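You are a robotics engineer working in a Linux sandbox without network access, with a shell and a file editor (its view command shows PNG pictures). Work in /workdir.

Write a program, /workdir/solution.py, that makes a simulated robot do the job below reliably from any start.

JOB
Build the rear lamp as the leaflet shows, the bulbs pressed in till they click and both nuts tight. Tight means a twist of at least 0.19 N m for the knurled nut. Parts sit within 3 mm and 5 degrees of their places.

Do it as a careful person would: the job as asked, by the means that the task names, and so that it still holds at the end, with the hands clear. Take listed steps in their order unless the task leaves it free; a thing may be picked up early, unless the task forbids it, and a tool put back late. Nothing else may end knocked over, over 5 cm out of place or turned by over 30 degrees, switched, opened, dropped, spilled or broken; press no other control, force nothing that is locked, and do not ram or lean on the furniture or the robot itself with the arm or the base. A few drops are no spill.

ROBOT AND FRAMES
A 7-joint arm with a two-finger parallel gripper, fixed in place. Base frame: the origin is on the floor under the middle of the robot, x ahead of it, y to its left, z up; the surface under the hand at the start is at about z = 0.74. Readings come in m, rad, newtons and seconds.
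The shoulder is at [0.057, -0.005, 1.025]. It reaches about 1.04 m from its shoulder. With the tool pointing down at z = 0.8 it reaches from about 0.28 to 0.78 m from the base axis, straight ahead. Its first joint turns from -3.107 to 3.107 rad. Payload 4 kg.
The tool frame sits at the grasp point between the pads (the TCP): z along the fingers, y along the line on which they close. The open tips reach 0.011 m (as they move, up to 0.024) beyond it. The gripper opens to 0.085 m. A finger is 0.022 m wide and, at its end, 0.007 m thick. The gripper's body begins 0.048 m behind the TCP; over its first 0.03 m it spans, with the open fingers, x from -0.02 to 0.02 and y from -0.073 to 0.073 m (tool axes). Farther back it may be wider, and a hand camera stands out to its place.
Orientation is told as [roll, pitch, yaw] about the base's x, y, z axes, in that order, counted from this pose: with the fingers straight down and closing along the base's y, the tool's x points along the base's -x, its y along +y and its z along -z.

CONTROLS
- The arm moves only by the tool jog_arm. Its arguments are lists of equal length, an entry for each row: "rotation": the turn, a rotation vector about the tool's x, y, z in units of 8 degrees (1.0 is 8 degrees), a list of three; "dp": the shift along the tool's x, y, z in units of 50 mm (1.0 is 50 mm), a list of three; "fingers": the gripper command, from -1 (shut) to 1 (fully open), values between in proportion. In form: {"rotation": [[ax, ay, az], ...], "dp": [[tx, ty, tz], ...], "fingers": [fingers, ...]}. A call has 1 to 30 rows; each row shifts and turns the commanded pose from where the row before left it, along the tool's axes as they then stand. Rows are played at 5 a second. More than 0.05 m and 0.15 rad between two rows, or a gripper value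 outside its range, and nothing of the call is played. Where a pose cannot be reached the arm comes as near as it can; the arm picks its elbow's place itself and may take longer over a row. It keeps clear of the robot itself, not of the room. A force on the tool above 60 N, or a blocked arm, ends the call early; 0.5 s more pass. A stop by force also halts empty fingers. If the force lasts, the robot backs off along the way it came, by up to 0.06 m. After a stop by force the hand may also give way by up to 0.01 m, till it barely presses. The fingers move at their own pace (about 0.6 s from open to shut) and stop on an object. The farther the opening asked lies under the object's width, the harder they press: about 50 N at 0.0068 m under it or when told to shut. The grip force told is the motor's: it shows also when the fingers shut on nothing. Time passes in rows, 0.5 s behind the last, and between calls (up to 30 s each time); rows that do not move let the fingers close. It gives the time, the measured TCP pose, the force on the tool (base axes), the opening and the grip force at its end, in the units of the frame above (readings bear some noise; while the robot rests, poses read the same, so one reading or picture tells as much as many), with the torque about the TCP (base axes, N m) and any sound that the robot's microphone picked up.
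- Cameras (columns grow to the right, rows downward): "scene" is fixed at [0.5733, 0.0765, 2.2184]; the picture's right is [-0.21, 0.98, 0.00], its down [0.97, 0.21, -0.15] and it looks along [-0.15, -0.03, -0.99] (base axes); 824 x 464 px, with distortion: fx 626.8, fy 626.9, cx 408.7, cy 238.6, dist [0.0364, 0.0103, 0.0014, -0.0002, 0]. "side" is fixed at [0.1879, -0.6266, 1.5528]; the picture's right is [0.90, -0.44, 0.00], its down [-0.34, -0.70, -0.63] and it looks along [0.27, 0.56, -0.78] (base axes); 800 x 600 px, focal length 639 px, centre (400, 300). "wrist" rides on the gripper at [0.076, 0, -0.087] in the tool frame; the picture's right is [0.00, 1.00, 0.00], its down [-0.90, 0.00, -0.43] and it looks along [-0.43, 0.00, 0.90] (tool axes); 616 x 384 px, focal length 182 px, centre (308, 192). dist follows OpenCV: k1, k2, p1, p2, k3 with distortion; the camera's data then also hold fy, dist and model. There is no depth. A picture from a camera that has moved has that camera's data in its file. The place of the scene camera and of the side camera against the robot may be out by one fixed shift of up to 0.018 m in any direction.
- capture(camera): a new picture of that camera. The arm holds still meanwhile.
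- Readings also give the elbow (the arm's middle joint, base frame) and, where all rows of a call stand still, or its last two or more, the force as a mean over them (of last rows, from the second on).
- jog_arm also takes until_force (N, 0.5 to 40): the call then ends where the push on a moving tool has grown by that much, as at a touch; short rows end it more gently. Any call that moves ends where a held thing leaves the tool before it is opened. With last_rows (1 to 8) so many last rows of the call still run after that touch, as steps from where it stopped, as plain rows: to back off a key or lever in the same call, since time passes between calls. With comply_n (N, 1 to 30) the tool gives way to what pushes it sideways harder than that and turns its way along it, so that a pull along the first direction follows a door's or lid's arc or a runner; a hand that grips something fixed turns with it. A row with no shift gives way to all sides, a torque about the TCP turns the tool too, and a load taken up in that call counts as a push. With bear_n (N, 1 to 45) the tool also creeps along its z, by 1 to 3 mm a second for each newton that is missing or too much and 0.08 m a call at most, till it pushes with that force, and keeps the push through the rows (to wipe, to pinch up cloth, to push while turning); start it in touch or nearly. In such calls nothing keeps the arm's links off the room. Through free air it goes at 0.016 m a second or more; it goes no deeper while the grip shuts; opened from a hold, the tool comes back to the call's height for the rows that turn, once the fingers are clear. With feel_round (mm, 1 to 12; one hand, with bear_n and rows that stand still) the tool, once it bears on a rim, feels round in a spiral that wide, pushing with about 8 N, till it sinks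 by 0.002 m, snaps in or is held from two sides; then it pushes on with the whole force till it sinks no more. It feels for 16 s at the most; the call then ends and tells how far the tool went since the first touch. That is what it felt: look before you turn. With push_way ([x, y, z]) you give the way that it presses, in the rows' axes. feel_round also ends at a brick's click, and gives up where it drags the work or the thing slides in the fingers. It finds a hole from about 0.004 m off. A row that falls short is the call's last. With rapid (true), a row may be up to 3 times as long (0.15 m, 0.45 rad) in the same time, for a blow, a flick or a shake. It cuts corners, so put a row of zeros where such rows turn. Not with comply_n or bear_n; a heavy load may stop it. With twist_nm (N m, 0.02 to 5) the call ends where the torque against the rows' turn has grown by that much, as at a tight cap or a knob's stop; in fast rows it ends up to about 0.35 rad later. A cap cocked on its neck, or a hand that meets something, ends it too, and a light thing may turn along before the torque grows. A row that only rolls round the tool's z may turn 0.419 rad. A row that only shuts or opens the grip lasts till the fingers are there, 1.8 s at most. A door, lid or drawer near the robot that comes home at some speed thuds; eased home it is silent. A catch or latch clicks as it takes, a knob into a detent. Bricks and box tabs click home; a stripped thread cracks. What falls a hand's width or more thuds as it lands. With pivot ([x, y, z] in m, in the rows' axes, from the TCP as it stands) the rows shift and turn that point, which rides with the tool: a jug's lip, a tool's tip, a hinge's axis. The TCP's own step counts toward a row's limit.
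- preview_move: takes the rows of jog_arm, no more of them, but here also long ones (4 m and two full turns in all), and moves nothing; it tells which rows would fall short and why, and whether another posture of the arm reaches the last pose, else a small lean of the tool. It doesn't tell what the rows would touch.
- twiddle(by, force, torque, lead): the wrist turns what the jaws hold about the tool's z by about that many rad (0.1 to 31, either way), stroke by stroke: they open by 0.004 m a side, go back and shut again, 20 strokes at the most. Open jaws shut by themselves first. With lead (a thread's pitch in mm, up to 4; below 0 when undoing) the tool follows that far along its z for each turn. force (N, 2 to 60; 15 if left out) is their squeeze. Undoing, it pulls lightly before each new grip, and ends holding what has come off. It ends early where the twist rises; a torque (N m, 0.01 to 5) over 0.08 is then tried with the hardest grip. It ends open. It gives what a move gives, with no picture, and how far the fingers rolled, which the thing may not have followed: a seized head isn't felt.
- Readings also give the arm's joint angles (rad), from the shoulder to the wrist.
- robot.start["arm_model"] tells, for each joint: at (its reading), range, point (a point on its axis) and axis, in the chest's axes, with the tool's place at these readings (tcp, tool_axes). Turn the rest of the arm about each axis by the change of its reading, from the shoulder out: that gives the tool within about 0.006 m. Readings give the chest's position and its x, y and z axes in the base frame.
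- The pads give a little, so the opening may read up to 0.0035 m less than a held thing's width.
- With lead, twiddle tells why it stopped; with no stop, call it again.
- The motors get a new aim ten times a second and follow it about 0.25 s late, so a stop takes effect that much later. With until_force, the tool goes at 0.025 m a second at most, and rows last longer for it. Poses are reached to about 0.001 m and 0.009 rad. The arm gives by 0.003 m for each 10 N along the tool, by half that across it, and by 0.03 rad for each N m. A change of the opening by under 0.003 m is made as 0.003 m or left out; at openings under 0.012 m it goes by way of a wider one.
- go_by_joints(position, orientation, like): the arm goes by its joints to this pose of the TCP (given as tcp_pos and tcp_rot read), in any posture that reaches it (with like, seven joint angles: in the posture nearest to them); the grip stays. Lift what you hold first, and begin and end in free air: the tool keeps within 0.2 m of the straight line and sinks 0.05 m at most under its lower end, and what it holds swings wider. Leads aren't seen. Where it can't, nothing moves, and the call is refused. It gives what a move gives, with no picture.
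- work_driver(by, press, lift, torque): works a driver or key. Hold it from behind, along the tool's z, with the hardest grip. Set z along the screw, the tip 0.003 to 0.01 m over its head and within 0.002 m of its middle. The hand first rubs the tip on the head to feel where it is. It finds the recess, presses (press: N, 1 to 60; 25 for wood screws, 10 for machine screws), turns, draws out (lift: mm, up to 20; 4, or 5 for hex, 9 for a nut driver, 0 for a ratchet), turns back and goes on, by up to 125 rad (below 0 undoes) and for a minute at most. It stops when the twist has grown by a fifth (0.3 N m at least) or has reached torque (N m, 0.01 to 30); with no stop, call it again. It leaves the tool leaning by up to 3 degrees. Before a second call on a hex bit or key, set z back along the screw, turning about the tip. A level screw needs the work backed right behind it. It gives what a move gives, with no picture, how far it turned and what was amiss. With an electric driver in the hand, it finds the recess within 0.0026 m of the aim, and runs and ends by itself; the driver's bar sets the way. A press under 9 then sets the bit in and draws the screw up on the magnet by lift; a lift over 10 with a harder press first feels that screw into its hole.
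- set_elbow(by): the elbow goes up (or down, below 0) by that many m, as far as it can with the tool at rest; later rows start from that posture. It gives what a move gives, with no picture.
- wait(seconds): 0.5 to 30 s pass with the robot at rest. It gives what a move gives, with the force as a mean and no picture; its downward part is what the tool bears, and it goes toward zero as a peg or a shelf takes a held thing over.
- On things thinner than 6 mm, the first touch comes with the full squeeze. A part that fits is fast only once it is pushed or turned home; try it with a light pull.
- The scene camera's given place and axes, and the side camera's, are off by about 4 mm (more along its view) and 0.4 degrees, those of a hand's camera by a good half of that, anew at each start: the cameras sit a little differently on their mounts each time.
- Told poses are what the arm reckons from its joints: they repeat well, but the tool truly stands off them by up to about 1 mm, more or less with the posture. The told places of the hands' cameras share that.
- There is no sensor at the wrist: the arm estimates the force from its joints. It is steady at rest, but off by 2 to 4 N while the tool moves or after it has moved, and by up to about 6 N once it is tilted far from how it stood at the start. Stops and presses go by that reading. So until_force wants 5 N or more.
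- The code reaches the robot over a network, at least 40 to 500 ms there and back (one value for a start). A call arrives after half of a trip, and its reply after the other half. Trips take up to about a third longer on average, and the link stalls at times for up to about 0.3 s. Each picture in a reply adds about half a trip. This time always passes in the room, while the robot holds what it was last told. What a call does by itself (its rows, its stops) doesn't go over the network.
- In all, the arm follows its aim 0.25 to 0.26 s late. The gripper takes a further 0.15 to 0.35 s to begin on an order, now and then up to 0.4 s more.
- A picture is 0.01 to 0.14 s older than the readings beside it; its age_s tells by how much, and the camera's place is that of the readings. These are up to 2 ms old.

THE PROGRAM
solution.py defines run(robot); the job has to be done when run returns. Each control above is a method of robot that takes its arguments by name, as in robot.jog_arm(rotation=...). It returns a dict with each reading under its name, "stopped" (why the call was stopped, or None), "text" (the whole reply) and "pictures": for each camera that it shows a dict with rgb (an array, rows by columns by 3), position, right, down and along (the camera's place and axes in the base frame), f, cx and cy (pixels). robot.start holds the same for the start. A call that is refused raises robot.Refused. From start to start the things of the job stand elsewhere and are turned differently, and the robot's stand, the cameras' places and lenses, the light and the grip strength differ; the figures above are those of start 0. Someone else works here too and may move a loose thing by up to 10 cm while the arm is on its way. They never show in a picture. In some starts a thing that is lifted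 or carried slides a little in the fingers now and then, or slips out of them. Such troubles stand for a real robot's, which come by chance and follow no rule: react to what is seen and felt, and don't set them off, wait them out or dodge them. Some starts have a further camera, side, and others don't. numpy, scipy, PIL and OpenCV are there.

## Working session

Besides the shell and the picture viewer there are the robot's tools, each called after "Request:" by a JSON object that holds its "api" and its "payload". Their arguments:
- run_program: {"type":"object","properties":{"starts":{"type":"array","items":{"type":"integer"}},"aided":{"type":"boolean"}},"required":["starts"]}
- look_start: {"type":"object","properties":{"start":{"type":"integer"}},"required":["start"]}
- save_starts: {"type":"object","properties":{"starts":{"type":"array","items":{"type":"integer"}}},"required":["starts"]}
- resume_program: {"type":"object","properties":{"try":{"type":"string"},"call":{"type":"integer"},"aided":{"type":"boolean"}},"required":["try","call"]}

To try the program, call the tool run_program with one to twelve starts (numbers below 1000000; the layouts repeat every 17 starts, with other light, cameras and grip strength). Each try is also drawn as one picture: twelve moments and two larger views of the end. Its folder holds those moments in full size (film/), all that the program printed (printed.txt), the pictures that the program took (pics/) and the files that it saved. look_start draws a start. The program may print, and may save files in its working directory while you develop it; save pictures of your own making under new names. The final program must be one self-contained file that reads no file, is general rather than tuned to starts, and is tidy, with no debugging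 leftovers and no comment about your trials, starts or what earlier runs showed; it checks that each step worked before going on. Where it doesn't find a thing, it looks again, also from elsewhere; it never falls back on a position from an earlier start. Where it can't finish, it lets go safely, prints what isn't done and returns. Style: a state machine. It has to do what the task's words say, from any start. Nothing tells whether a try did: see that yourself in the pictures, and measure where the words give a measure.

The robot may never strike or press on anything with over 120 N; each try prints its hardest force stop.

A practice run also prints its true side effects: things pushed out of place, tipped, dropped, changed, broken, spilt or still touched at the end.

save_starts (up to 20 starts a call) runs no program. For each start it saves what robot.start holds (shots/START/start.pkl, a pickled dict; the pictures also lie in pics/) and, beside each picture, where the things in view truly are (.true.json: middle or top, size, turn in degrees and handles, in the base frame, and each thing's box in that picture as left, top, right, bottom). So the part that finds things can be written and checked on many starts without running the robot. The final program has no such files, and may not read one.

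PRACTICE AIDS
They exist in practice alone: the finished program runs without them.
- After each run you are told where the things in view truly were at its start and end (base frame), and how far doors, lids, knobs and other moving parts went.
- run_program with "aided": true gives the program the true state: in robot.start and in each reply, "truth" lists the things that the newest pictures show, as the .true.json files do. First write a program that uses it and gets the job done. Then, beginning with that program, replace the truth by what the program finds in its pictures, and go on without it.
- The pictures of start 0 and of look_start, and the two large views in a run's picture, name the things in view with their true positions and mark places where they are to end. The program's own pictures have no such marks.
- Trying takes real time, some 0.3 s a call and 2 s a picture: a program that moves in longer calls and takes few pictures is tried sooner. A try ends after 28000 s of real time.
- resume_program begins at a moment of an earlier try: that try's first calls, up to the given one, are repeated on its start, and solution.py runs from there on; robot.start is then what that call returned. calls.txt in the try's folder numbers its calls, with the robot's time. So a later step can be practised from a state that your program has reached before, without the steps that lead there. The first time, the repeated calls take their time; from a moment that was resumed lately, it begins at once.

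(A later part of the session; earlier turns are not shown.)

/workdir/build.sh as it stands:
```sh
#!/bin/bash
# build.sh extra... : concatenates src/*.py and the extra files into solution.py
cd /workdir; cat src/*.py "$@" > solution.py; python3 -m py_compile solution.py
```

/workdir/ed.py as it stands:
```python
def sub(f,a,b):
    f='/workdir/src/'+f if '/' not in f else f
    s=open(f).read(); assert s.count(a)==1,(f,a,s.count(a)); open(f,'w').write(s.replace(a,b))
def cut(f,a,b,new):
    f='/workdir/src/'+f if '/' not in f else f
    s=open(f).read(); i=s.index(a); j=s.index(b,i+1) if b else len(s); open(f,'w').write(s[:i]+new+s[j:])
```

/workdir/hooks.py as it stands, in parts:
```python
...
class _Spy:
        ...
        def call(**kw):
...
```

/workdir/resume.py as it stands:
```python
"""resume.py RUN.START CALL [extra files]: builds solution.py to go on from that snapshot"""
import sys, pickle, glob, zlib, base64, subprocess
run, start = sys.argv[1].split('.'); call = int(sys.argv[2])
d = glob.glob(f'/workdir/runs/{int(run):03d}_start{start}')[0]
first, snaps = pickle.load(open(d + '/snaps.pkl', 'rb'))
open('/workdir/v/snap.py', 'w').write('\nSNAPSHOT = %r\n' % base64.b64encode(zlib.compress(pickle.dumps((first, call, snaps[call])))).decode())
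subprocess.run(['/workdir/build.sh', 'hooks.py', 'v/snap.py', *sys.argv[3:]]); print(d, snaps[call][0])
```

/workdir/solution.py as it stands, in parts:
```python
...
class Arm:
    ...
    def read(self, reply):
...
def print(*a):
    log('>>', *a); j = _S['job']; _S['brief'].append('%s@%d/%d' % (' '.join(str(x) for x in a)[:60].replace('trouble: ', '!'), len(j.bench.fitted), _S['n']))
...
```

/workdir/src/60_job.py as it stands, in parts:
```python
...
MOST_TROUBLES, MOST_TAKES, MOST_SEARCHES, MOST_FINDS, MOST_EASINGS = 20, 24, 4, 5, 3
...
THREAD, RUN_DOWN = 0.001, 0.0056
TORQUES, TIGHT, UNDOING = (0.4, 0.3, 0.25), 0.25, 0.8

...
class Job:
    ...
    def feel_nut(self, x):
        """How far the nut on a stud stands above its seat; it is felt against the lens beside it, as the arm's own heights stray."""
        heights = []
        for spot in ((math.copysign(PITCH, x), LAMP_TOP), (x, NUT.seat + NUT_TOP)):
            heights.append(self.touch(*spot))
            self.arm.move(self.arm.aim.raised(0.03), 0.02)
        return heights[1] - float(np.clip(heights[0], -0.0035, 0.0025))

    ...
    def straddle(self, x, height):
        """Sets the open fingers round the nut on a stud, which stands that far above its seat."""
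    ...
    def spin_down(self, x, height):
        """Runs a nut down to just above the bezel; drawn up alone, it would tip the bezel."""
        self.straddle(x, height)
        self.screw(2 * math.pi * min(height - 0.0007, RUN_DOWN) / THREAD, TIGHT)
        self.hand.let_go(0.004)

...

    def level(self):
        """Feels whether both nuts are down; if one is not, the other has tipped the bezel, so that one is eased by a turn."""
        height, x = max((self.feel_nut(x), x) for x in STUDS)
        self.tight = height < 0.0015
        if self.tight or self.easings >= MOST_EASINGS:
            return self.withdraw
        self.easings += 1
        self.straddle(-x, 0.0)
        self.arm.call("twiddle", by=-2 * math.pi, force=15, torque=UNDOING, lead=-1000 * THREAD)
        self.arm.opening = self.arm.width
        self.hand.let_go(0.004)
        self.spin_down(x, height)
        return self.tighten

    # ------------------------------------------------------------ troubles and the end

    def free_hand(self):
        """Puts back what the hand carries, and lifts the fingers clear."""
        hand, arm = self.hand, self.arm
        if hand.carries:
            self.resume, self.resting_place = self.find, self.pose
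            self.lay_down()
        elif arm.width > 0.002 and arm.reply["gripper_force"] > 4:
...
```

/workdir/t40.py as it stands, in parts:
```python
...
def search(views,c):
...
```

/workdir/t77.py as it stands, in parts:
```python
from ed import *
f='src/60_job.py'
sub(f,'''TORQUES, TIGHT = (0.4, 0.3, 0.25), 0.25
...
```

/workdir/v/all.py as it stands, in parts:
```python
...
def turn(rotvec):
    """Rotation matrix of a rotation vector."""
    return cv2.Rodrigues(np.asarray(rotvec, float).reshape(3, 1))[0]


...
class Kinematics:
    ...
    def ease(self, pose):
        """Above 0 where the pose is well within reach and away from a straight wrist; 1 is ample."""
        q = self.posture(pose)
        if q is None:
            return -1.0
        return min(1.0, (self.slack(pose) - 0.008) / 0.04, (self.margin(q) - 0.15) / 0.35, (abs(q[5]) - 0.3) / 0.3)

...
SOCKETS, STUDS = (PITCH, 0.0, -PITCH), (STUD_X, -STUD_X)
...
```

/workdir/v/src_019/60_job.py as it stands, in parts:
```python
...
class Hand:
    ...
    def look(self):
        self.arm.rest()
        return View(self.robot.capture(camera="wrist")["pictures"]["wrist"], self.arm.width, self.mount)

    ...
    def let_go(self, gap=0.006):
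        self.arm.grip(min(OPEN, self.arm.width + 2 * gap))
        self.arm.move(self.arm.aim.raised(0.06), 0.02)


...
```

```bash
cd /workdir && cat > t79.py <<'EOF'
from ed import *
f='src/60_job.py'
sub(f,"TORQUES, TIGHT, UNDOING = (0.4, 0.3, 0.25), 0.25, 0.8","TORQUES, TIGHT, UNDOING = (0.4, 0.3, 0.25), 0.25, 1.2")
cut(f,'''    def level(self):''','''    # ------------------------------------------------------------ troubles and the end''','''    def ease(self, x, height):
        """Undoes a tight nut by a turn."""
        self.straddle(x, height)
        self.arm.call("twiddle", by=-2 * math.pi, force=50, torque=UNDOING, lead=-1000 * THREAD)
        self.arm.opening = self.arm.width
        self.hand.let_go(0.004)

    def level(self):
        """Feels whether both nuts are down; if one is not, the other has tipped the bezel, so they are eased and set even."""
        height, x = max((self.feel_nut(x), x) for x in STUDS)
        self.tight = height < 0.0015
        if self.tight or self.easings >= MOST_EASINGS:
            return self.withdraw
        self.easings += 1
        self.ease(x, height)
        self.ease(-x, 0.0)
        self.spin_down(x, self.feel_nut(x))
        return self.tighten

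''')
EOF
python t79.py; cat > v/look_first.py <<'EOF'

def RESUME(job):
    job.hand.look()
EOF
python resume.py 60.305 718 v/look_first.py; tail -3 runs/060_start305/calls.txt; sed -n '716,720p' runs/060_start305/calls.txt
```

```text
/workdir/runs/060_start305 level
869 2360.5 s jog_arm
870 2361.7 s jog_arm
871 2364.8 s jog_arm
716 1782.7 s twiddle
717 1784.3 s jog_arm
718 1786.1 s jog_arm
719 1789.2 s jog_arm
720 1793.3 s jog_arm
```

Request:
{"api": "resume_program", "payload": {"try": "060_start305", "call": 718, "aided": true}}

```text
start 305: the program ran to its end; ended at 2304 s after 120 calls; force stops 0; side effects: none; picture: runs/061_start305/film.png
truly, at the start (base frame, m): lamp gasket middle [0.315, 0.581, 0.756], turned 47.0 degrees; lamp reflector middle [0.254, 0.636, 0.762], turned 45.0 degrees; amber lens middle [0.401, 0.302, 0.756], turned 5.0 degrees; red lens middle [0.681, 0.398, 0.756], turned 44.0 degrees; white lens middle [0.621, 0.49, 0.756], turned 131.0 degrees; lamp bezel middle [0.165, 0.697, 0.757], turned 46.0 degrees; lamp bulb middle [0.488, 0.185, 0.749], turned -116.0 degrees; lamp bulb middle [0.767, 0.062, 0.749], turned -102.0 degrees; lamp bulb middle [0.738, 0.241, 0.749], turned -17.0 degrees; knurled nut middle [0.658, 0.105, 0.748], turned -104.0 degrees; knurled nut middle [0.319, 0.348, 0.748], turned 119.0 degrees
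truly, at the end (base frame, m): lamp gasket middle [0.487, 0.418, 0.774], turned 135.0 degrees; lamp reflector middle [0.488, 0.419, 0.784], turned 135.0 degrees; amber lens middle [0.444, 0.462, 0.802], turned 143.0 degrees; red lens middle [0.487, 0.418, 0.802], turned -44.0 degrees; white lens middle [0.531, 0.375, 0.802], turned 56.0 degrees; lamp bezel middle [0.487, 0.418, 0.792], turned 135.0 degrees; knurled nut middle [0.576, 0.329, 0.803], turned -125.0 degrees; knurled nut middle [0.399, 0.506, 0.803], turned -77.0 degrees
the lamp is built@11/838
```

```bash
cd /workdir && grep -v "^      fit" runs/061_start305/log.txt | grep -v "stop='touch'" | cut -c1-230
```

```text
[level] step 11 call 720 shot 1 t=1788 p=[0.399 0.505 0.884] q=[ 0.9  0.9 -0.1  1.1  0.1  1.2 -0.2]
      touch x 0.062 -> -1.5
      touch x 0.125 -> 0.5
      touch x -0.062 -> -1.7
      touch x -0.125 -> -2.0
      #739 twiddle t=1862 p=[0.3995, 0.5044, 0.8289] F=[-0.6, 0.4, 0.8] T=[0.0, -0.09, 0.08] w=0.0385/0 stop='' heard=None -6.283
    nuts [([-125.8, 0.1, 31.3], 48.0, 0), ([124.5, -0.6, 34.3], -53.0, 0)]
      #748 twiddle t=1910 p=[0.576, 0.3283, 0.8267] F=[0.8, 0.6, 0.3] T=[-0.08, 0.05, 0.04] w=0.0381/0 stop='' heard=None -6.283
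    nuts [([-125.8, 0.1, 32.3], 48.0, 0), ([124.5, -0.6, 34.3], -53.0, 0)]
      touch x 0.062 -> -1.5
      touch x 0.125 -> 1.3
      #761 twiddle t=2002 p=[0.3991, 0.5049, 0.823] F=[-0.2, -0.3, 1.6] T=[0.03, -0.06, -0.13] w=0.0381/0 stop='' heard=None 13.195
    nuts [([-125.8, 0.1, 32.3], 48.0, 0), ([124.5, -0.6, 32.3], -86.0, 0)]
[tighten] step 11 call 765 shot 4 t=2006 p=[0.399 0.505 0.883] q=[ 1.   0.8 -0.   1.1  0.   1.2 -0.7]
      #769 twiddle t=2032 p=[0.576, 0.3271, 0.8239] F=[0.8, 0.1, 0.7] T=[0.09, 0.14, -0.13] w=0.0381/0 stop='the twist at the wrist rose to the torque asked for' heard=None 2.496
    nuts [([-125.8, 0.1, 31.3], -125.0, 0), ([124.5, -0.6, 32.3], -85.0, 0)]
      #780 twiddle t=2110 p=[0.3992, 0.5051, 0.8217] F=[-1.0, 2.9, 1.2] T=[-0.46, -0.15, 0.05] w=0.0385/0 stop='the twist at the wrist rose to the torque asked for' heard=None 7.295
    nuts [([-125.8, 0.1, 31.3], -123.0, 0), ([124.5, -0.6, 31.3], -77.0, 0)]
      #791 twiddle t=2178 p=[0.576, 0.3284, 0.8231] F=[0.9, 1.5, -0.6] T=[-0.17, 0.15, -0.01] w=0.0385/0 stop='the twist at the wrist rose to the torque asked for' heard=None 6.51
    nuts [([-125.8, 0.1, 31.3], -125.0, 0), ([124.5, -0.6, 31.3], -77.0, 0)]
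      #802 twiddle t=2207 p=[0.3998, 0.5057, 0.8242] F=[0.3, 0.0, 1.1] T=[-0.06, 0.03, -0.06] w=0.0381/0 stop='the twist at the wrist rose to the torque asked for' heard=None 0.017
    nuts [([-125.8, 0.1, 31.3], -125.0, 0), ([124.5, -0.6, 31.3], -76.0, 0)]
      #809 twiddle t=2233 p=[0.5755, 0.3287, 0.8243] F=[0.3, 0.6, 0.0] T=[-0.11, 0.05, 0.0] w=0.0385/0 stop='the twist at the wrist rose to the torque asked for' heard=None 0.384
    nuts [([-125.8, 0.1, 31.3], -125.0, 0), ([124.5, -0.6, 31.3], -76.0, 0)]
      #820 twiddle t=2262 p=[0.3988, 0.5047, 0.8243] F=[0.8, 0.3, 1.4] T=[-0.15, 0.11, -0.02] w=0.0385/0 stop='the twist at the wrist rose to the torque asked for' heard=None 0.0
    nuts [([-125.8, 0.1, 31.3], -125.0, 0), ([124.5, -0.6, 31.3], -77.0, 0)]
[level] step 11 call 824 shot 10 t=2267 p=[0.399 0.505 0.884] q=[ 0.9  0.9 -0.2  1.1  0.1  1.2 -0.1]
      touch x 0.062 -> -1.7
      touch x 0.125 -> -1.5
      touch x -0.062 -> -1.7
      touch x -0.125 -> -1.8
[withdraw] step 11 call 836 shot 10 t=2300 p=[0.575 0.329 0.864] q=[ 0.5  0.9 -0.1  1.1  0.1  1.2 -0. ]
[report] step 11 call 838 shot 10 t=2304 p=[0.482 0.27  1.12 ] q=[ 0.5  0.5 -0.1  1.   0.1  1.7 -0. ]
>> the lamp is built
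```

```bash
cd /workdir && cp -r src v/src_061 && cat src/10_geometry.py src/30_view.py
```

```text
# ---------------------------------------------------------------- geometry

UP = np.array([0.0, 0.0, 1.0])
TOOL_DOWN = np.diag([-1.0, 1.0, -1.0])


def vec(*values):
    return np.array(values, float)


def norm(v):
    return float(np.linalg.norm(v))


def unit(v):
    return np.asarray(v, float) / max(norm(v), 1e-12)


def flat(v):
    return vec(v[0], v[1], 0.0)


def heading(angle):
    return vec(math.cos(angle), math.sin(angle), 0.0)


def bearing(v):
    return math.atan2(v[1], v[0])


def wrap(angle):
    return (angle + math.pi) % (2 * math.pi) - math.pi


def turn(rotvec):
    """Rotation matrix of a rotation vector."""
    return cv2.Rodrigues(np.asarray(rotvec, float).reshape(3, 1))[0]


def turn_of(matrix):
    """Rotation vector of a rotation matrix."""
    return Rotation.from_matrix(matrix).as_rotvec()


def swing(a, b):
    """The smallest rotation vector that takes direction a to direction b."""
    axis = np.cross(a, b)
    return unit(axis) * math.atan2(norm(axis), float(np.dot(a, b)))


def count_near(place, others, within=0.03):
    return sum(norm(flat(place - other)) < within for other in others)


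def box_corners(xs, ys, zs):
    return np.array([(x, y, z) for x in xs for y in ys for z in zs], float)


class Pose:
    """A rigid frame: origin p, axes in the columns of R."""

    def __init__(self, p=(0.0, 0.0, 0.0), R=None):
        self.p = np.array(p, float)
        self.R = np.eye(3) if R is None else np.array(R, float)

    def __matmul__(self, other):
        return Pose(self.p + self.R @ other.p, self.R @ other.R)

    def __call__(self, points):
        return np.asarray(points, float) @ self.R.T + self.p

    def inv(self):
        return Pose(-self.R.T @ self.p, self.R.T)

    def shifted(self, by):
        return Pose(self.p + by, self.R)

    def raised(self, by):
        return self.shifted(UP * by)

    def at_height(self, z):
        return self.raised(z - self.p[2])

    def nudged(self, x):
        """Shifted by x[:3] and turned by x[3:], both in its own axes."""
        return self @ Pose(x[:3], turn(x[3:6]))

    @property
    def yaw(self):
        return bearing(self.R[:, 0])

    @property
    def tilt(self):
        return math.acos(min(1.0, abs(self.R[2, 2])))


def upright(p, yaw=0.0):
    return Pose(p, turn(UP * yaw))


def tool_axes(yaw, pitch=0.0, roll=0.0):
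    """Tool axes; a positive pitch points the fingers towards the heading yaw, with the camera below."""
    return turn(UP * yaw) @ turn([roll, 0, 0]) @ turn([0, -pitch, 0]) @ TOOL_DOWN


# ---------------------------------------------------------------- pictures and edge fitting

CAMERA_AT = vec(0.0757, 0.0, -0.0856)


def hand_hulls(width):
    """Convex pieces of the gripper in the tool frame, as the hand camera sees them."""
    tip, y = tip_reach(width), width / 2
    pad = box_corners((-0.011, 0.011), (y, y + 0.0075), (tip, tip - 0.038))
    back = np.vstack([box_corners((-0.008, 0.008), (y + 0.004, y + 0.011), (tip - 0.01,)),
                      box_corners((-0.0135, 0.0135), (y + 0.001, y + 0.021), (tip - 0.036, tip - 0.052))])
    links = np.vstack([box_corners((-0.0195, 0.0195), (y + 0.001, y + 0.016), (tip - 0.04,)),
                       box_corners((-0.0195, 0.0195), (y + 0.016, y + 0.033), (tip - 0.047,)),
                       box_corners((-0.0195, 0.0195), (0.004, 0.075), (-0.085,))])
    body = box_corners((-0.03, 0.03), (-0.03, 0.03), (-0.05, -0.085))
    return [body] + [piece * (1, side, 1) for piece in (pad, back, links) for side in (1, -1)]


class View:
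    """A picture with its camera; for the hand camera also the tool's pose and what the gripper hides."""

    def __init__(self, picture, width=None, mount=None):
        self.rgb = np.asarray(picture["rgb"], np.float32)
        self.size = vec(self.rgb.shape[1], self.rgb.shape[0])
        self.focal = vec(picture["f"], picture.get("fy", picture["f"]))
        self.centre = vec(picture["cx"], picture["cy"]) - 0.5
        self.distortion = picture.get("dist")
        axes = np.array([picture["right"], picture["down"], picture["along"]]).T
        self.told = Pose(picture["position"], Rotation.from_matrix(axes).as_matrix())
        self.camera = self.told
        self.width = width
        self.open = np.ones(self.rgb.shape[:2], np.uint8)
        if mount is not None:
            self.tool = self.told @ mount.told.inv()
            self.camera = self.tool @ mount.true
            for hull in hand_hulls(width):
                self.hide(self.tool(hull))

    def soft(self):
        """The picture, smoothed and with its colour cast taken out."""
        return cv2.GaussianBlur(self.rgb, (0, 0), 0.6) * self.gains

    def vivid(self):
        """The picture with a further channel that sets warm colours off against all others, lit or not."""
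        r, _, b = cv2.split(self.rgb * self.gains)
        return np.dstack([0.5 * self.rgb, 110 * np.tanh((r - b - 15) / 35)])

    def gains(self):
        return (BENCH_RGB / bench_colour(self)).astype(np.float32)

    def project(self, points, camera=None):
        camera = camera or self.camera
        local = (np.asarray(points, float) - camera.p) @ camera.R
        xy = local[..., :2] / np.maximum(local[..., 2:], 1e-3)
        if self.distortion is not None:
            k1, k2, p1, p2, k3 = self.distortion
            x, y = xy[..., 0], xy[..., 1]
            r2 = np.minimum(x * x + y * y, 4.0)
            gain = 1 + r2 * (k1 + r2 * (k2 + r2 * k3))
            xy = np.stack([x * gain + 2 * p1 * x * y + p2 * (r2 + 2 * x * x),
                           y * gain + p1 * (r2 + 2 * y * y) + 2 * p2 * x * y], -1)
        return xy * self.focal + self.centre

    def hide(self, points, grow=2):
        """Leaves the outline of a convex body out of all later measurements."""
        hull = cv2.convexHull(np.clip(self.project(points), -4000, 4000).round().astype(np.int32))
        cv2.fillConvexPoly(self.open, hull, 0)
        cv2.polylines(self.open, [hull], True, 0, 2 * grow - 1)

    def masked(self, hulls, afresh=False):
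        """A twin of this view with further bodies left out."""
        twin = copy.copy(self)
        twin.open = np.ones_like(self.open) if afresh else self.open.copy()
        for hull in hulls:
            twin.hide(hull)
        return twin

    def sample(self, image, pixels, how=cv2.INTER_LINEAR):
        pixels = np.clip(pixels, -100, 10000).astype(np.float32)
        grid = pixels.reshape(len(pixels), -1, 2)
        values = cv2.remap(image, grid[..., 0], grid[..., 1], how, borderMode=cv2.BORDER_CONSTANT)
        return values.reshape(pixels.shape[:-1] + image.shape[2:])

    def sees(self, points):
        return self.sample(self.open, self.project(points), cv2.INTER_NEAREST) > 0

    def tint_at(self, name, points):
        """How much the picture looks like that kind of surface at each point; 0 where it is hidden."""
        return tint_of(name, self.sample(self.soft, self.project(points))) * self.sees(points)

    def find_edges(self, points, tangents, reach, vivid):
        """Looks across each model edge for a change of colour: its pixel, its normal and its strength."""
        at = self.project(points)
        along = self.project(points + 1e-4 * tangents) - at
        along /= np.maximum(np.linalg.norm(along, axis=1, keepdims=True), 1e-9)
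        normal = np.stack([-along[:, 1], along[:, 0]], 1)
        offsets = np.arange(-reach - 1, reach + 1.01, 0.25)
        across = at[:, None] + offsets[None, :, None] * normal[:, None]
        image = self.vivid if vivid else self.rgb
        profile = sum(self.sample(image, across + side * along[:, None], cv2.INTER_CUBIC) for side in (-0.7, 0, 0.7))
        slope = np.linalg.norm(profile[:, 4:] - profile[:, :-4], axis=2) / 3
        offsets = offsets[2:-2]
        peak = (slope[:, 1:-1] >= slope[:, :-2]) & (slope[:, 1:-1] >= slope[:, 2:])
        merit = np.sqrt(slope[:, 1:-1]) * np.exp(-0.5 * (offsets[1:-1] / (0.9 * reach)) ** 2) * peak
        best, rows = merit.argmax(1) + 1, np.arange(len(at))
        left, top, right = (slope[rows, best + k] for k in (-1, 0, 1))
        offset = offsets[best] + 0.125 * (left - right) / np.minimum(left - 2 * top + right, -1e-6)
        seen = self.sample(self.open, across[:, ::4], cv2.INTER_NEAREST).min(1) > 0
        return at + np.clip(offset, -reach, reach)[:, None] * normal, normal, top * (merit.max(1) > 0), seen


class Mount:
    """The hand camera in the tool frame: as the robot tells it, and as it truly sits."""

    def __init__(self):
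        lean = math.asin(0.4305)
        along = vec(-math.sin(lean), 0, math.cos(lean))
        self.told = Pose(CAMERA_AT, np.array([[0, 1, 0], np.cross(along, [0, 1, 0]), along]).T)
        self.true = self.told


class Edges:
    """Points on a model's edges, in its own frame, with their tangents."""

    def __init__(self, *pieces, vivid=False):
        self.vivid = vivid
        self.points = np.vstack([piece[0] for piece in pieces])
        self.tangents = np.vstack([piece[1] for piece in pieces])


def ring(centre, radius, count):
    """A level circle: points, tangents and outward normals."""
    angles = (np.arange(count) + 0.5) * 2 * math.pi / count
    out = np.stack([np.cos(angles), np.sin(angles), np.zeros(count)], 1)
    return np.array(centre) + radius * out, np.cross(UP, out), out


def only(piece, keep):
    return tuple(part[keep] for part in piece)


def facing(piece, eye):
    """Which points of a rim have their wall turned towards the eye."""
    return np.einsum("ij,ij->i", eye - piece[0], piece[2]) > 0


def flanks(centre, radius, low, high, eye, count):
    """The two outlines of an upright cylinder."""
    towards = flat(eye - np.array(centre))
    angle = math.acos(min(1.0, radius / max(norm(towards), 1e-6)))
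    points = [flat(centre) + radius * heading(bearing(towards) + side * angle) + UP * z
              for side in (1, -1) for z in np.linspace(low, high, count)]
    return np.array(points), np.repeat([UP, -UP], count, axis=0)


class Fit:
    """The result of matching a model to pictures."""

    def __init__(self, x, count, seen):
        self.x, self.count, self.share, self.merit = x, count, count / max(seen, 1), 2 * count - seen


def fit_edges(items, sigma, reaches=(6, 3, 1.5, 1.5), least=10.0):
    """Finds the parameters x, with the prior spreads sigma, that lay model edges on picture edges.

    Each item is (view, model, place): model(eye) gives the edges seen from a point, and place(x) gives
    the model's pose and the camera's (None for the view's own).
    """
    sigma = np.array(sigma, float)
    x = np.zeros(len(sigma))
    for reach in reaches:
        matches, seen_count = [], 0
        for view, model, place in items:
            pose, camera = place(x)
            back = view.camera @ (camera or view.camera).inv() @ pose
            edges = model(back.inv()(view.camera.p))
            pixels, normals, strength, seen = view.find_edges(back(edges.points), edges.tangents @ back.R.T, reach, edges.vivid)
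            good = seen & (strength > least)
            seen_count += int(seen.sum())
            matches.append((view, place, edges.points[good], pixels[good], normals[good]))

        def misses(u):
            parts = []
            for view, place, points, pixels, normals in matches:
                pose, camera = place(u * sigma)
                parts.append(np.einsum("ij,ij->i", view.project(pose(points), camera) - pixels, normals))
            return np.concatenate(parts)

        u, scale = x / sigma, max(0.35, reach / 4)
        for _ in range(4):
            miss = misses(u)
            slopes = np.stack([(misses(u + 1e-3 * e) - miss) * 1e3 for e in np.eye(len(u))], 1)
            for _ in range(3):
                weight = 1 / (1 + (miss / scale) ** 2) / (3 * scale) ** 2
                information = slopes.T @ (slopes * weight[:, None]) + np.eye(len(u))
                step = -np.linalg.solve(information, slopes.T @ (weight * miss) + u)
                u, miss = u + step, miss + slopes @ step
        x = u * sigma
    return Fit(x, int((np.abs(misses(u)) < 0.7).sum()), seen_count)
```

```bash
cd /workdir && cat src/35_stencil.py src/50_bench.py; sed -n 66,78p src/55_hand.py
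```

```text
# ---------------------------------------------------------------- finding things by colour and shape

TABLE = 0.74
BENCH_RGB = vec(110, 140, 156)


def ramp(x, start, end):
    return np.clip((x - start) / (end - start), 0, 1)


def bench_colour(view):
    """The colour of the bench top in this picture: the bluest of the common ones."""
    spots = np.array([heading(a) * r + UP * TABLE for a in np.arange(-1.2, 1.7, 0.02) for r in np.arange(0.25, 0.95, 0.01)])
    colours = view.sample(view.rgb, view.project(spots[view.sees(spots)]))
    colours = colours[colours.sum(1) > 150]
    if len(colours) < 50:
        return BENCH_RGB
    blue = (colours[:, 2] - colours[:, 0]) / (colours.sum(1) + 30)
    middle = np.sort(blue)[int(0.88 * len(blue))]
    for _ in range(4):
        middle = blue[abs(blue - middle) < 0.025].mean()
    return np.median(colours[abs(blue - middle) < 0.025], 0)


def tint_of(name, colours):
    """How much each colour looks like that kind of surface, from 0 to 1."""
    if name.startswith("no "):
        return 1 - tint_of(name[3:], colours)
    r, g, b = np.moveaxis(colours, -1, 0)
    total = r + g + b + 30
    warm, leafy, light = (r - b) / total, (2 * g - r - b) / total, (r + g + b) / float(BENCH_RGB.sum())
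    plain = [(abs(leafy - 0.02), 0.13, 0.07)]
    grey = plain + [(warm, -0.08, -0.045), (warm, 0.13, 0.07)]
    ramps = {"bench": plain + [(warm, -0.045, -0.075)],
             "grey": grey,
             "dark": grey + [(light, 1.15, 0.75)],
             "pale": grey + [(light, 0.75, 1.15)],
             "white": grey + [(light, 1.0, 1.4)],
             "green": [(leafy, 0.1, 0.17), (warm, 0.06, 0.0)],
             "amber": [(warm, 0.24, 0.34), (leafy, -0.3, -0.15), (light, 0.45, 0.7)],
             "red": [(leafy, -0.15, -0.3)],
             "wood": [(warm, 0.04, 0.12), (leafy, -0.25, -0.12)],
             "brass": [(warm, 0.0, 0.14), (leafy, 0.02, 0.08)]}
    return math.prod(ramp(*limits) for limits in ramps[name])


class Stencil:
    """How a thing looks from above. Each layer is (tint, region(x, y), weight); the score is their product."""

    def __init__(self, half, cell, yaws, least, *layers):
        self.half, self.cell, self.yaws, self.least, self.layers = half, cell, yaws, least, layers

    def grid(self, radius):
        ticks = np.arange(-math.ceil(radius / self.cell), math.ceil(radius / self.cell) + 1) * self.cell
        return np.meshgrid(ticks, ticks, indexing="ij")

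    def scores(self, view, points, yaws):
        """How well the picture shows the thing at each point of a grid, for each of its turns."""
        pixels = view.project(points)
        seen = view.sample(view.open, pixels, cv2.INTER_NEAREST).astype(np.float32)
        plans = [view.sample(tint_of(tint, view.soft), pixels) * seen for tint, _, _ in self.layers]
        u, v = self.grid(self.half)
        scores = np.ones((len(yaws), *seen.shape), np.float32)
        for score, yaw in zip(scores, yaws):
            along, across = u * math.cos(yaw) + v * math.sin(yaw), v * math.cos(yaw) - u * math.sin(yaw)
            for plan, (_, region, weight) in zip(plans, self.layers):
                mask = region(along, across).astype(np.float32)
                tint, share = (cv2.filter2D(image, -1, mask / mask.sum()) for image in (plan, seen))
                score *= np.clip(tint / np.maximum(0.7 * share + 0.3, 0.6), 0, 1) ** weight
        return scores

    def find(self, views, centre, radius, yaws=None, leniency=1.0):
        """The places within radius of centre and at its height where the views show the thing, as (score, pose), best first."""
        x, y = self.grid(radius + self.half)
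        yaws = self.yaws if yaws is None else yaws
        each = [self.scores(view, np.stack([x, y, 0 * x], -1) + centre, yaws) for view in views]
        scores = 0.65 * np.min(each, axis=0) + 0.35 * np.max(each, axis=0)
        best = scores.max(0) * (np.hypot(x, y) < radius)
        found = []
        while len(found) < 4 and best.max() > leniency * self.least:
            i, j = np.unravel_index(best.argmax(), best.shape)
            found.append((float(best[i, j]), upright(centre + vec(x[i, j], y[i, j], 0), yaws[scores[:, i, j].argmax()])))
            best[np.hypot(x - x[i, j], y - y[i, j]) < min(self.half, 0.05)] = 0
        return found


def disc(inner, outer, places=(0.0,)):
    return lambda x, y: sum((inner <= np.hypot(x - at, y)) & (np.hypot(x - at, y) < outer) for at in places) > 0


def strip(half_x, y_from, y_to):
    return lambda x, y: (abs(x) < half_x) & (y_from <= abs(y)) & (abs(y) < y_to)


def without(region, gap):
    return lambda x, y: region(x, y) & ~gap(x, y)


HALF_TURN, FULL_TURN = np.radians(np.arange(0, 180, 5)), np.radians(np.arange(0, 360, 30))


# ---------------------------------------------------------------- the bench and what stands on it

CLUTTER = 0.036
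NEAR = 0.13
FRONT_EDGE = 0.17
LEAFLET_HALF, LEAFLET_DEPTH, LEAFLET_TOP = 0.21, 0.2, 0.275
LEAFLET_BODY = np.vstack([box_corners((0, LEAFLET_DEPTH), (-LEAFLET_HALF, LEAFLET_HALF), (0,)),
                          box_corners((0.08, LEAFLET_DEPTH), (-LEAFLET_HALF, LEAFLET_HALF), (LEAFLET_TOP,))])


def finger_points(opening, width):
    """Points on the open fingers, as low as they come while they close to a width; tool frame."""
    y, tip = opening / 2, tip_reach(width)
    finger = box_corners((-0.012, -0.004, 0.004, 0.012), (y + 0.001, y + 0.009), tip - vec(0, 0.01, 0.02, 0.03))
    return np.vstack([finger, finger * (1, -1, 1)])


def hand_points(opening):
    """Points on the hand behind the fingers, its camera and the wrist; tool frame."""
    y, tip = opening / 2, tip_reach(opening)
    knuckle = np.vstack([box_corners((-0.0135, 0, 0.0135), (y, y + 0.021), (tip - 0.036,)),
                         box_corners((-0.0195, 0, 0.0195), (y + 0.016, y + 0.033), (tip - 0.047,)),
                         box_corners((-0.02, 0.02), (0.045, 0.073), (-0.08,))])
    palm = box_corners((-0.03, 0, 0.03), (-0.025, 0, 0.025), (-0.05, -0.08))
    camera = Mount().told(box_corners((-0.023, 0, 0.023), (-0.023, 0, 0.023), (0.002, -0.026)))
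    boxes = np.vstack([box_corners((-0.06,), (-0.025, 0, 0.025), (-0.11, -0.15)), box_corners((0.085,), (-0.045, 0, 0.045), (-0.18,))])
    wrist = lathe([(0.048, -0.13), (0.048, -0.2), (0.055, -0.26), (0.07, -0.32)])[::6]
    return np.vstack([knuckle, knuckle * (1, -1, 1), palm, camera, boxes, wrist])


class Bench:
    """Knows where the lamp and the leaflet stand and what is on the lamp, and so where the hand may go."""

    def __init__(self):
        self.lamp = None
        self.leaflet = None
        self.fitted = []
        self.plates = []

    @property
    def covered(self):
        """How high the plates on the housing reach."""
        return max([0.0] + [part.seat + part.thickness for part, _ in self.fitted if part in PLATES])

    def standing(self):
        """The bodies of the bulbs, lenses and nuts on the lamp."""
        return [self.lamp(part.body + (x, 0, part.seat)) for part, x in self.fitted if part not in PLATES]

    def hulls(self):
        """The bodies that are left out when a loose part is looked for."""
        studs = [self.lamp(NUT.body + (x, 0, NUT.seat)) for x in STUDS]
        sockets = [self.lamp(Lens.body + (x, 0, Lens.seat)) for x in SOCKETS]
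        return [self.lamp(LAMP_BODY), *studs, *sockets] + ([self.leaflet(LEAFLET_BODY)] if self.leaflet else [])

    def solids(self):
        """The lamp as boxes along its axis: (x, half length, half width, top)."""
        boxes = [(0.0, *LAMP_HALF, self.covered)] + [(x, STUD_R, STUD_R, STUD_TOP) for x in STUDS]
        boxes += [(x, 0.011, 0.011, SOCKET_TOP) for x in SOCKETS]
        for part, x in self.fitted:
            half, _, top = part.body.max(0)
            boxes += [] if part in PLATES else [(x, 0.9 * half, 0.9 * half, part.seat + top)]
        return np.array(boxes)

    def headroom(self, points, floor, margin, doubt=0.008):
        """How far the lowest point is above the floor, the lamp and the leaflet, grown by margin and the leaflet also by doubt."""
        ground = np.full(len(points), floor)
        if self.lamp:
            x, y, _ = self.lamp.inv()(points).T[:, :, None]
            at, half_x, half_y, top = self.solids().T
            if margin > 0.01:
                at, (half_x, half_y), top = 0.0, LAMP_HALF, LAMP_TOP
            inside = (abs(x - at) < half_x + margin) & (abs(y) < half_y + margin)
            ground = np.maximum(ground, (inside * (self.lamp.p[2] + top + min(margin, 0.012))).max(1))
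        if self.leaflet:
            x, y, _ = self.leaflet.inv()(points).T
            spare = margin + doubt
            inside = (abs(y) < LEAFLET_HALF + spare) & (-spare < x) & (x < LEAFLET_DEPTH + spare)
            ground = np.maximum(ground, inside * (TABLE + np.minimum(3.3 * (x + spare), LEAFLET_TOP + spare)))
        return float((points[:, 2] - ground).min())

    def risk(self, tool, opening, width, views):
        """Infinite if the hand would hit something fixed; else grows with its low points not seen over bare bench."""
        fingers, hand = tool(finger_points(opening, width)), tool(hand_points(opening))
        if self.headroom(fingers, TABLE - 0.002, 0.0) < 0 or self.headroom(hand, TABLE + 0.008, 0.005) < 0:
            return math.inf
        points = np.vstack([fingers, hand])
        bare = np.max([view.tint_at("bench", points) for view in views] or [np.ones(len(points))], axis=0)
        blocked = 0.6 * ramp(bare, 0.5, 0.2) * ramp(points[:, 2] - TABLE, CLUTTER + 0.004, 0.012)
        for plate in self.plates:
            local = plate.inv()(points)
            blocked += ramp((PLATE_HALF - abs(local[:, :2])).min(1), 0.0, 0.003) * (local[:, 2] < 0.012)
        return float(blocked.sum())

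    def overhang(self, path):
        """How many poses of a path lie out beyond the bench's front edge."""
        return sum(self.lamp.inv()(pose.p)[1] > FRONT_EDGE for pose in path)

    def routes(self, start, goal, points, centre):
        """Ways from start to goal that keep the points clear of everything, as low as they can."""
        found = []
        for dip in (0.0, 0.1, 0.3):
            for extra_turns in (0, 1, -1):
                way = [start] + arc(start, goal, centre, dip, extra_turns)
                needs = vec(*(pose.p[2] - min(0, self.headroom(pose(points), TABLE + CLUTTER + 0.012, 0.02)) for pose in way))
                apart = np.maximum(abs(np.subtract.outer(range(len(way)), range(len(way)))) - 1, 0)
                way = [pose.at_height(z) for pose, z in zip(way, (needs - 0.03 * apart).max(1))]
                found.append(line(start, way[0]) + way[1:] + line(way[-1], goal))
        return found

    def lamp_in(self, view):
        """The lamp as this picture shows it, which takes out what the arm's posture adds to the error."""
        view = view.masked(self.standing())
        plates = [self.lamp(part.body + UP * part.seat) for part, _ in self.fitted if part in PLATES]
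        sights = [(view, lambda eye: housing_edges(eye, self.covered)), (view.masked([self.lamp(LAMP_BODY), *plates]), jig_edges)]
        seen, fit = fit_pose(sights, self.lamp, [0.0007, 0.0007, 0.0002, STIFF, STIFF, 0.002], (3, 1.5, 1.5))
        return seen if fit.share > 0.5 and fit.count > 25 else self.lamp

    def locate_fallen(self, views, part, near):
        """The pose of such a part in any attitude, also on top of other things, from two close pictures."""
        views = [view.masked(self.standing() + [self.leaflet(LEAFLET_BODY)]) for view in views]
        spots = []
        for blob in part.blobs:
            found = [spot for height in np.arange(0.008, 0.085, 0.007) for spot in blob.find(views, flat(near) + UP * (TABLE + height), NEAR)]
            spots += [spot for _, spot in sorted(found, key=lambda spot: -spot[0])[:6]]
        sights = [(view, part.edges) for view in views]

        def worth(entry):
            return entry[1].count * part.credit(views, entry[0])

        rough = [fit_pose(sights, spot @ attitude, part.tumble, (6, 3, 1.5)) for spot in spots for attitude in part.attitudes]
        fits = [fit_pose(sights, pose, part.tumble, (3, 2, 1.5, 1.5)) for pose, _ in sorted(rough, key=worth)[-8:]]
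        fits = [(pose, fit) for pose, fit in fits if worth((pose, fit)) and all(looks_right(view, part, pose, fit, 0.5) for view in views)
                and -0.004 < self.headroom(pose(part.body), TABLE, 0.0, -0.01) < CLUTTER]
        if fits:
            pose = max(fits, key=worth)[0]
            hovering = part.lowest(pose) - TABLE
            return pose.raised(-hovering) if hovering < 0.004 and isinstance(part, Turned) else pose
        on_rim = attitudes(0.011, (math.pi / 2,), np.radians(np.arange(0, 360, 10)))
        guesses = [spot.at_height(max(spot.p[2] - 0.008, TABLE + NUT_R)) @ attitude for spot in spots for attitude in on_rim]
        return nut_on_rim(views, guesses) if part is NUT and spots else None


def nut_on_rim(views, guesses):
    """The pose of a nut that lies on its rim, which shows grey on top while its faces mirror the bench; None if there is none."""
    greys = [tint_of("grey", view.soft) * view.open for view in views]
    grid = box_corners(range(-3, 4), range(-3, 4), (0,))
    found = []
    for pose in guesses:
        for step in (0.0025, 0.0007):
            scores = sum(weight * view.sample(grey, view.project(pose(points) + step * grid[:, None])).mean(1)
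                         for view, grey in zip(views, greys) for points, weight in ((NUT.rim, 1.0), (NUT.beside_rim, -0.6)))
            pose = pose.shifted(step * grid[scores.argmax()])
        found.append((scores.max() / len(views), pose))
    score, pose = max(found, key=lambda entry: entry[0])
    alone = min(view.tint_at("pale", ring(pose(UP * NUT_TOP / 2), 0.025, 36)[0]).mean() for view in views) < 0.05
    return pose if score > 0.7 and alone and all(NUT.shows_knurl(view, pose) for view in views) else None


def fit_held(view, part, holds):
    """Finds a part anew in the hand, given the poses that it has had there.

    Returns its pose (None if it does not show), and whether it has slid or swivelled to a new one.
    """
    across = view.tool.R[:, 1]
    ahead = unit(np.cross(across, UP))
    pads = Pose(view.tool(UP * (tip_reach(view.width) - PAD_DEPTH)), np.array([ahead, across, np.cross(ahead, across)]).T)

    def fit_from(hold, start, sigma, reaches):
        between = pads.inv() @ view.tool @ hold
        fit = fit_edges([(view, part.edges, lambda x: (pads.nudged(start + x) @ between, None))], sigma, reaches)
        return view.tool.inv() @ pads.nudged(start + fit.x) @ between, fit

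    def merit(entry):
        return entry[1].merit

    def likelier(old, new):
        return new if merit(new) > merit(old) + 8 + 0.1 * old[1].count else old

    firm = max((fit_from(hold, np.zeros(6), (part.creep, 0.0002, 0.001, 0.01, 0.005, 0.005), (3, 1.5, 1.5)) for hold in holds), key=merit)
    sunk = max((fit_from(holds[0], vec(0, 0, -down, 0, swivel, 0), (1.5 * part.creep, 0.0003, 0.003, *part.sway), (5, 3, 1.5, 1.5))
                for down in (0.002, 0.007, 0.012, 0.017) for swivel in part.swivels), key=merit)
    best = likelier(firm, sunk)
    for skid in part.skids:
        best = likelier(best, fit_from(firm[0], vec(skid, 0, 0, 0, 0, 0), (0.002, 0.0003, 0.002, *part.sway), (5, 3, 1.5, 1.5)))
    return (best[0], best is not firm) if best[1].share > 0.45 else (None, False)


def looks_right(view, part, pose, fit, least=0.55):
    return fit.share > least and fit.count > 36 * least and part.colour_share(view, pose) > 0.8 * least


def seen_again(view, part, pose, least=0.38):
    """The part's pose refined in a new picture; None if it is not there."""
    if part is NUT and pose.tilt > 1.5:
        return nut_on_rim([view], [pose]) and pose
    pose, fit = fit_pose([(view, part.edges)], pose, part.play, (4, 3, 1.5, 1.5))
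    return pose if looks_right(view, part, pose, fit, least) or (fit.share > least + 0.17 and fit.count > 20) else None


def locate(view, part, near, radius=NEAR):
    """The pose of such a part as it lies ready near a point, from a close picture; None if there is none."""
    found = []
    for score, spot in part.stencil.find([view], flat(near) + UP * (TABLE + part.plan_height), radius, leniency=0.4):
        fits = [(*fit_pose([(view, part.edges)], guess, sigma), trust) for guess, sigma, trust in part.guesses(spot)]
        pose, fit, _ = max(fits, key=lambda entry: entry[1].count * entry[2])
        if looks_right(view, part, pose, fit):
            found.append((fit.share + score - norm(flat(pose.p - near)), pose))
    return max(found, key=lambda entry: entry[0])[1] if found else None


def seen_in_place(view, part, place):
    """The pose of a part that is in a place on the lamp or straight above it; None if the picture shows none."""
    fits = [fit_pose([(view, part.edges)], place.raised(by), (0.001, 0.001, 0.002, 0.02, 0.02, 0.01), (4, 3, 1.5, 1.5))
            for by in (0.0, 0.005, 0.01)]
    pose, fit = max(fits, key=lambda entry: entry[1].count)
    if part is BEZEL:  # the reflector under it has the same outline
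        own, under = (fit_pose([(view, plate.edges)], place.raised(plate.seat - part.seat),
                               (0.0007, 0.0007, 0.0005, 0.005, 0.003, 0.005), (3, 1.5, 1.5))[1] for plate in (BEZEL, REFLECTOR))
        if own.share < under.share + 0.14:
            return None
    return pose if looks_right(view, part, pose, fit, 0.5) else None


        azimuth = float(np.clip(azimuth, -1.6, 1.6))
        return Pose(flat(self.arm.kin.shoulder) + 0.4 * heading(azimuth) + UP * HIGH, tool_axes(azimuth + math.pi, -0.5))

    def straight_down(self, point):
        return Pose(point, tool_axes(self.azimuth(point) + math.pi))

    def look(self):
        self.arm.rest()
        return View(self.robot.capture(camera="wrist")["pictures"]["wrist"], self.arm.width, self.mount)

    def look_round(self):
        """New pictures from the fixed cameras, by name, with the arm left out."""
        views = {}
```

```bash
cd /workdir && ./build.sh && wc solution.py && (python -m pyflakes solution.py 2>&1 | head) ; python - <<'EOF'
import ast,re,collections
s=open('/workdir/solution.py').read(); t=ast.parse(s)
defs=[n.name for n in ast.walk(t) if isinstance(n,(ast.FunctionDef,ast.ClassDef))]
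tops=[x.id for n in t.body if isinstance(n,ast.Assign) for tg in n.targets for x in ast.walk(tg) if isinstance(x,ast.Name)]
print('unused:',[d for d in set(defs+tops) if len(re.findall(r'\b'+d+r'\b',s))<2 and not d.startswith('__')])
print('longest line',max(map(len,s.splitlines())))
print([l for l in s.splitlines() if re.search(r'truth|open\(|pickle|trial|practice|debug',l)])
EOF
grep -n "print(" solution.py; cp solution.py v/final_062.py
```

```text
  2103  12713 104335 solution.py
python3.13: No module named pyflakes
unused: []
longest line 142
[]
1576:        print(f"trouble: {trouble}")
2098:        print("not done: " + ", ".join(left) if left else "the lamp is built")
```

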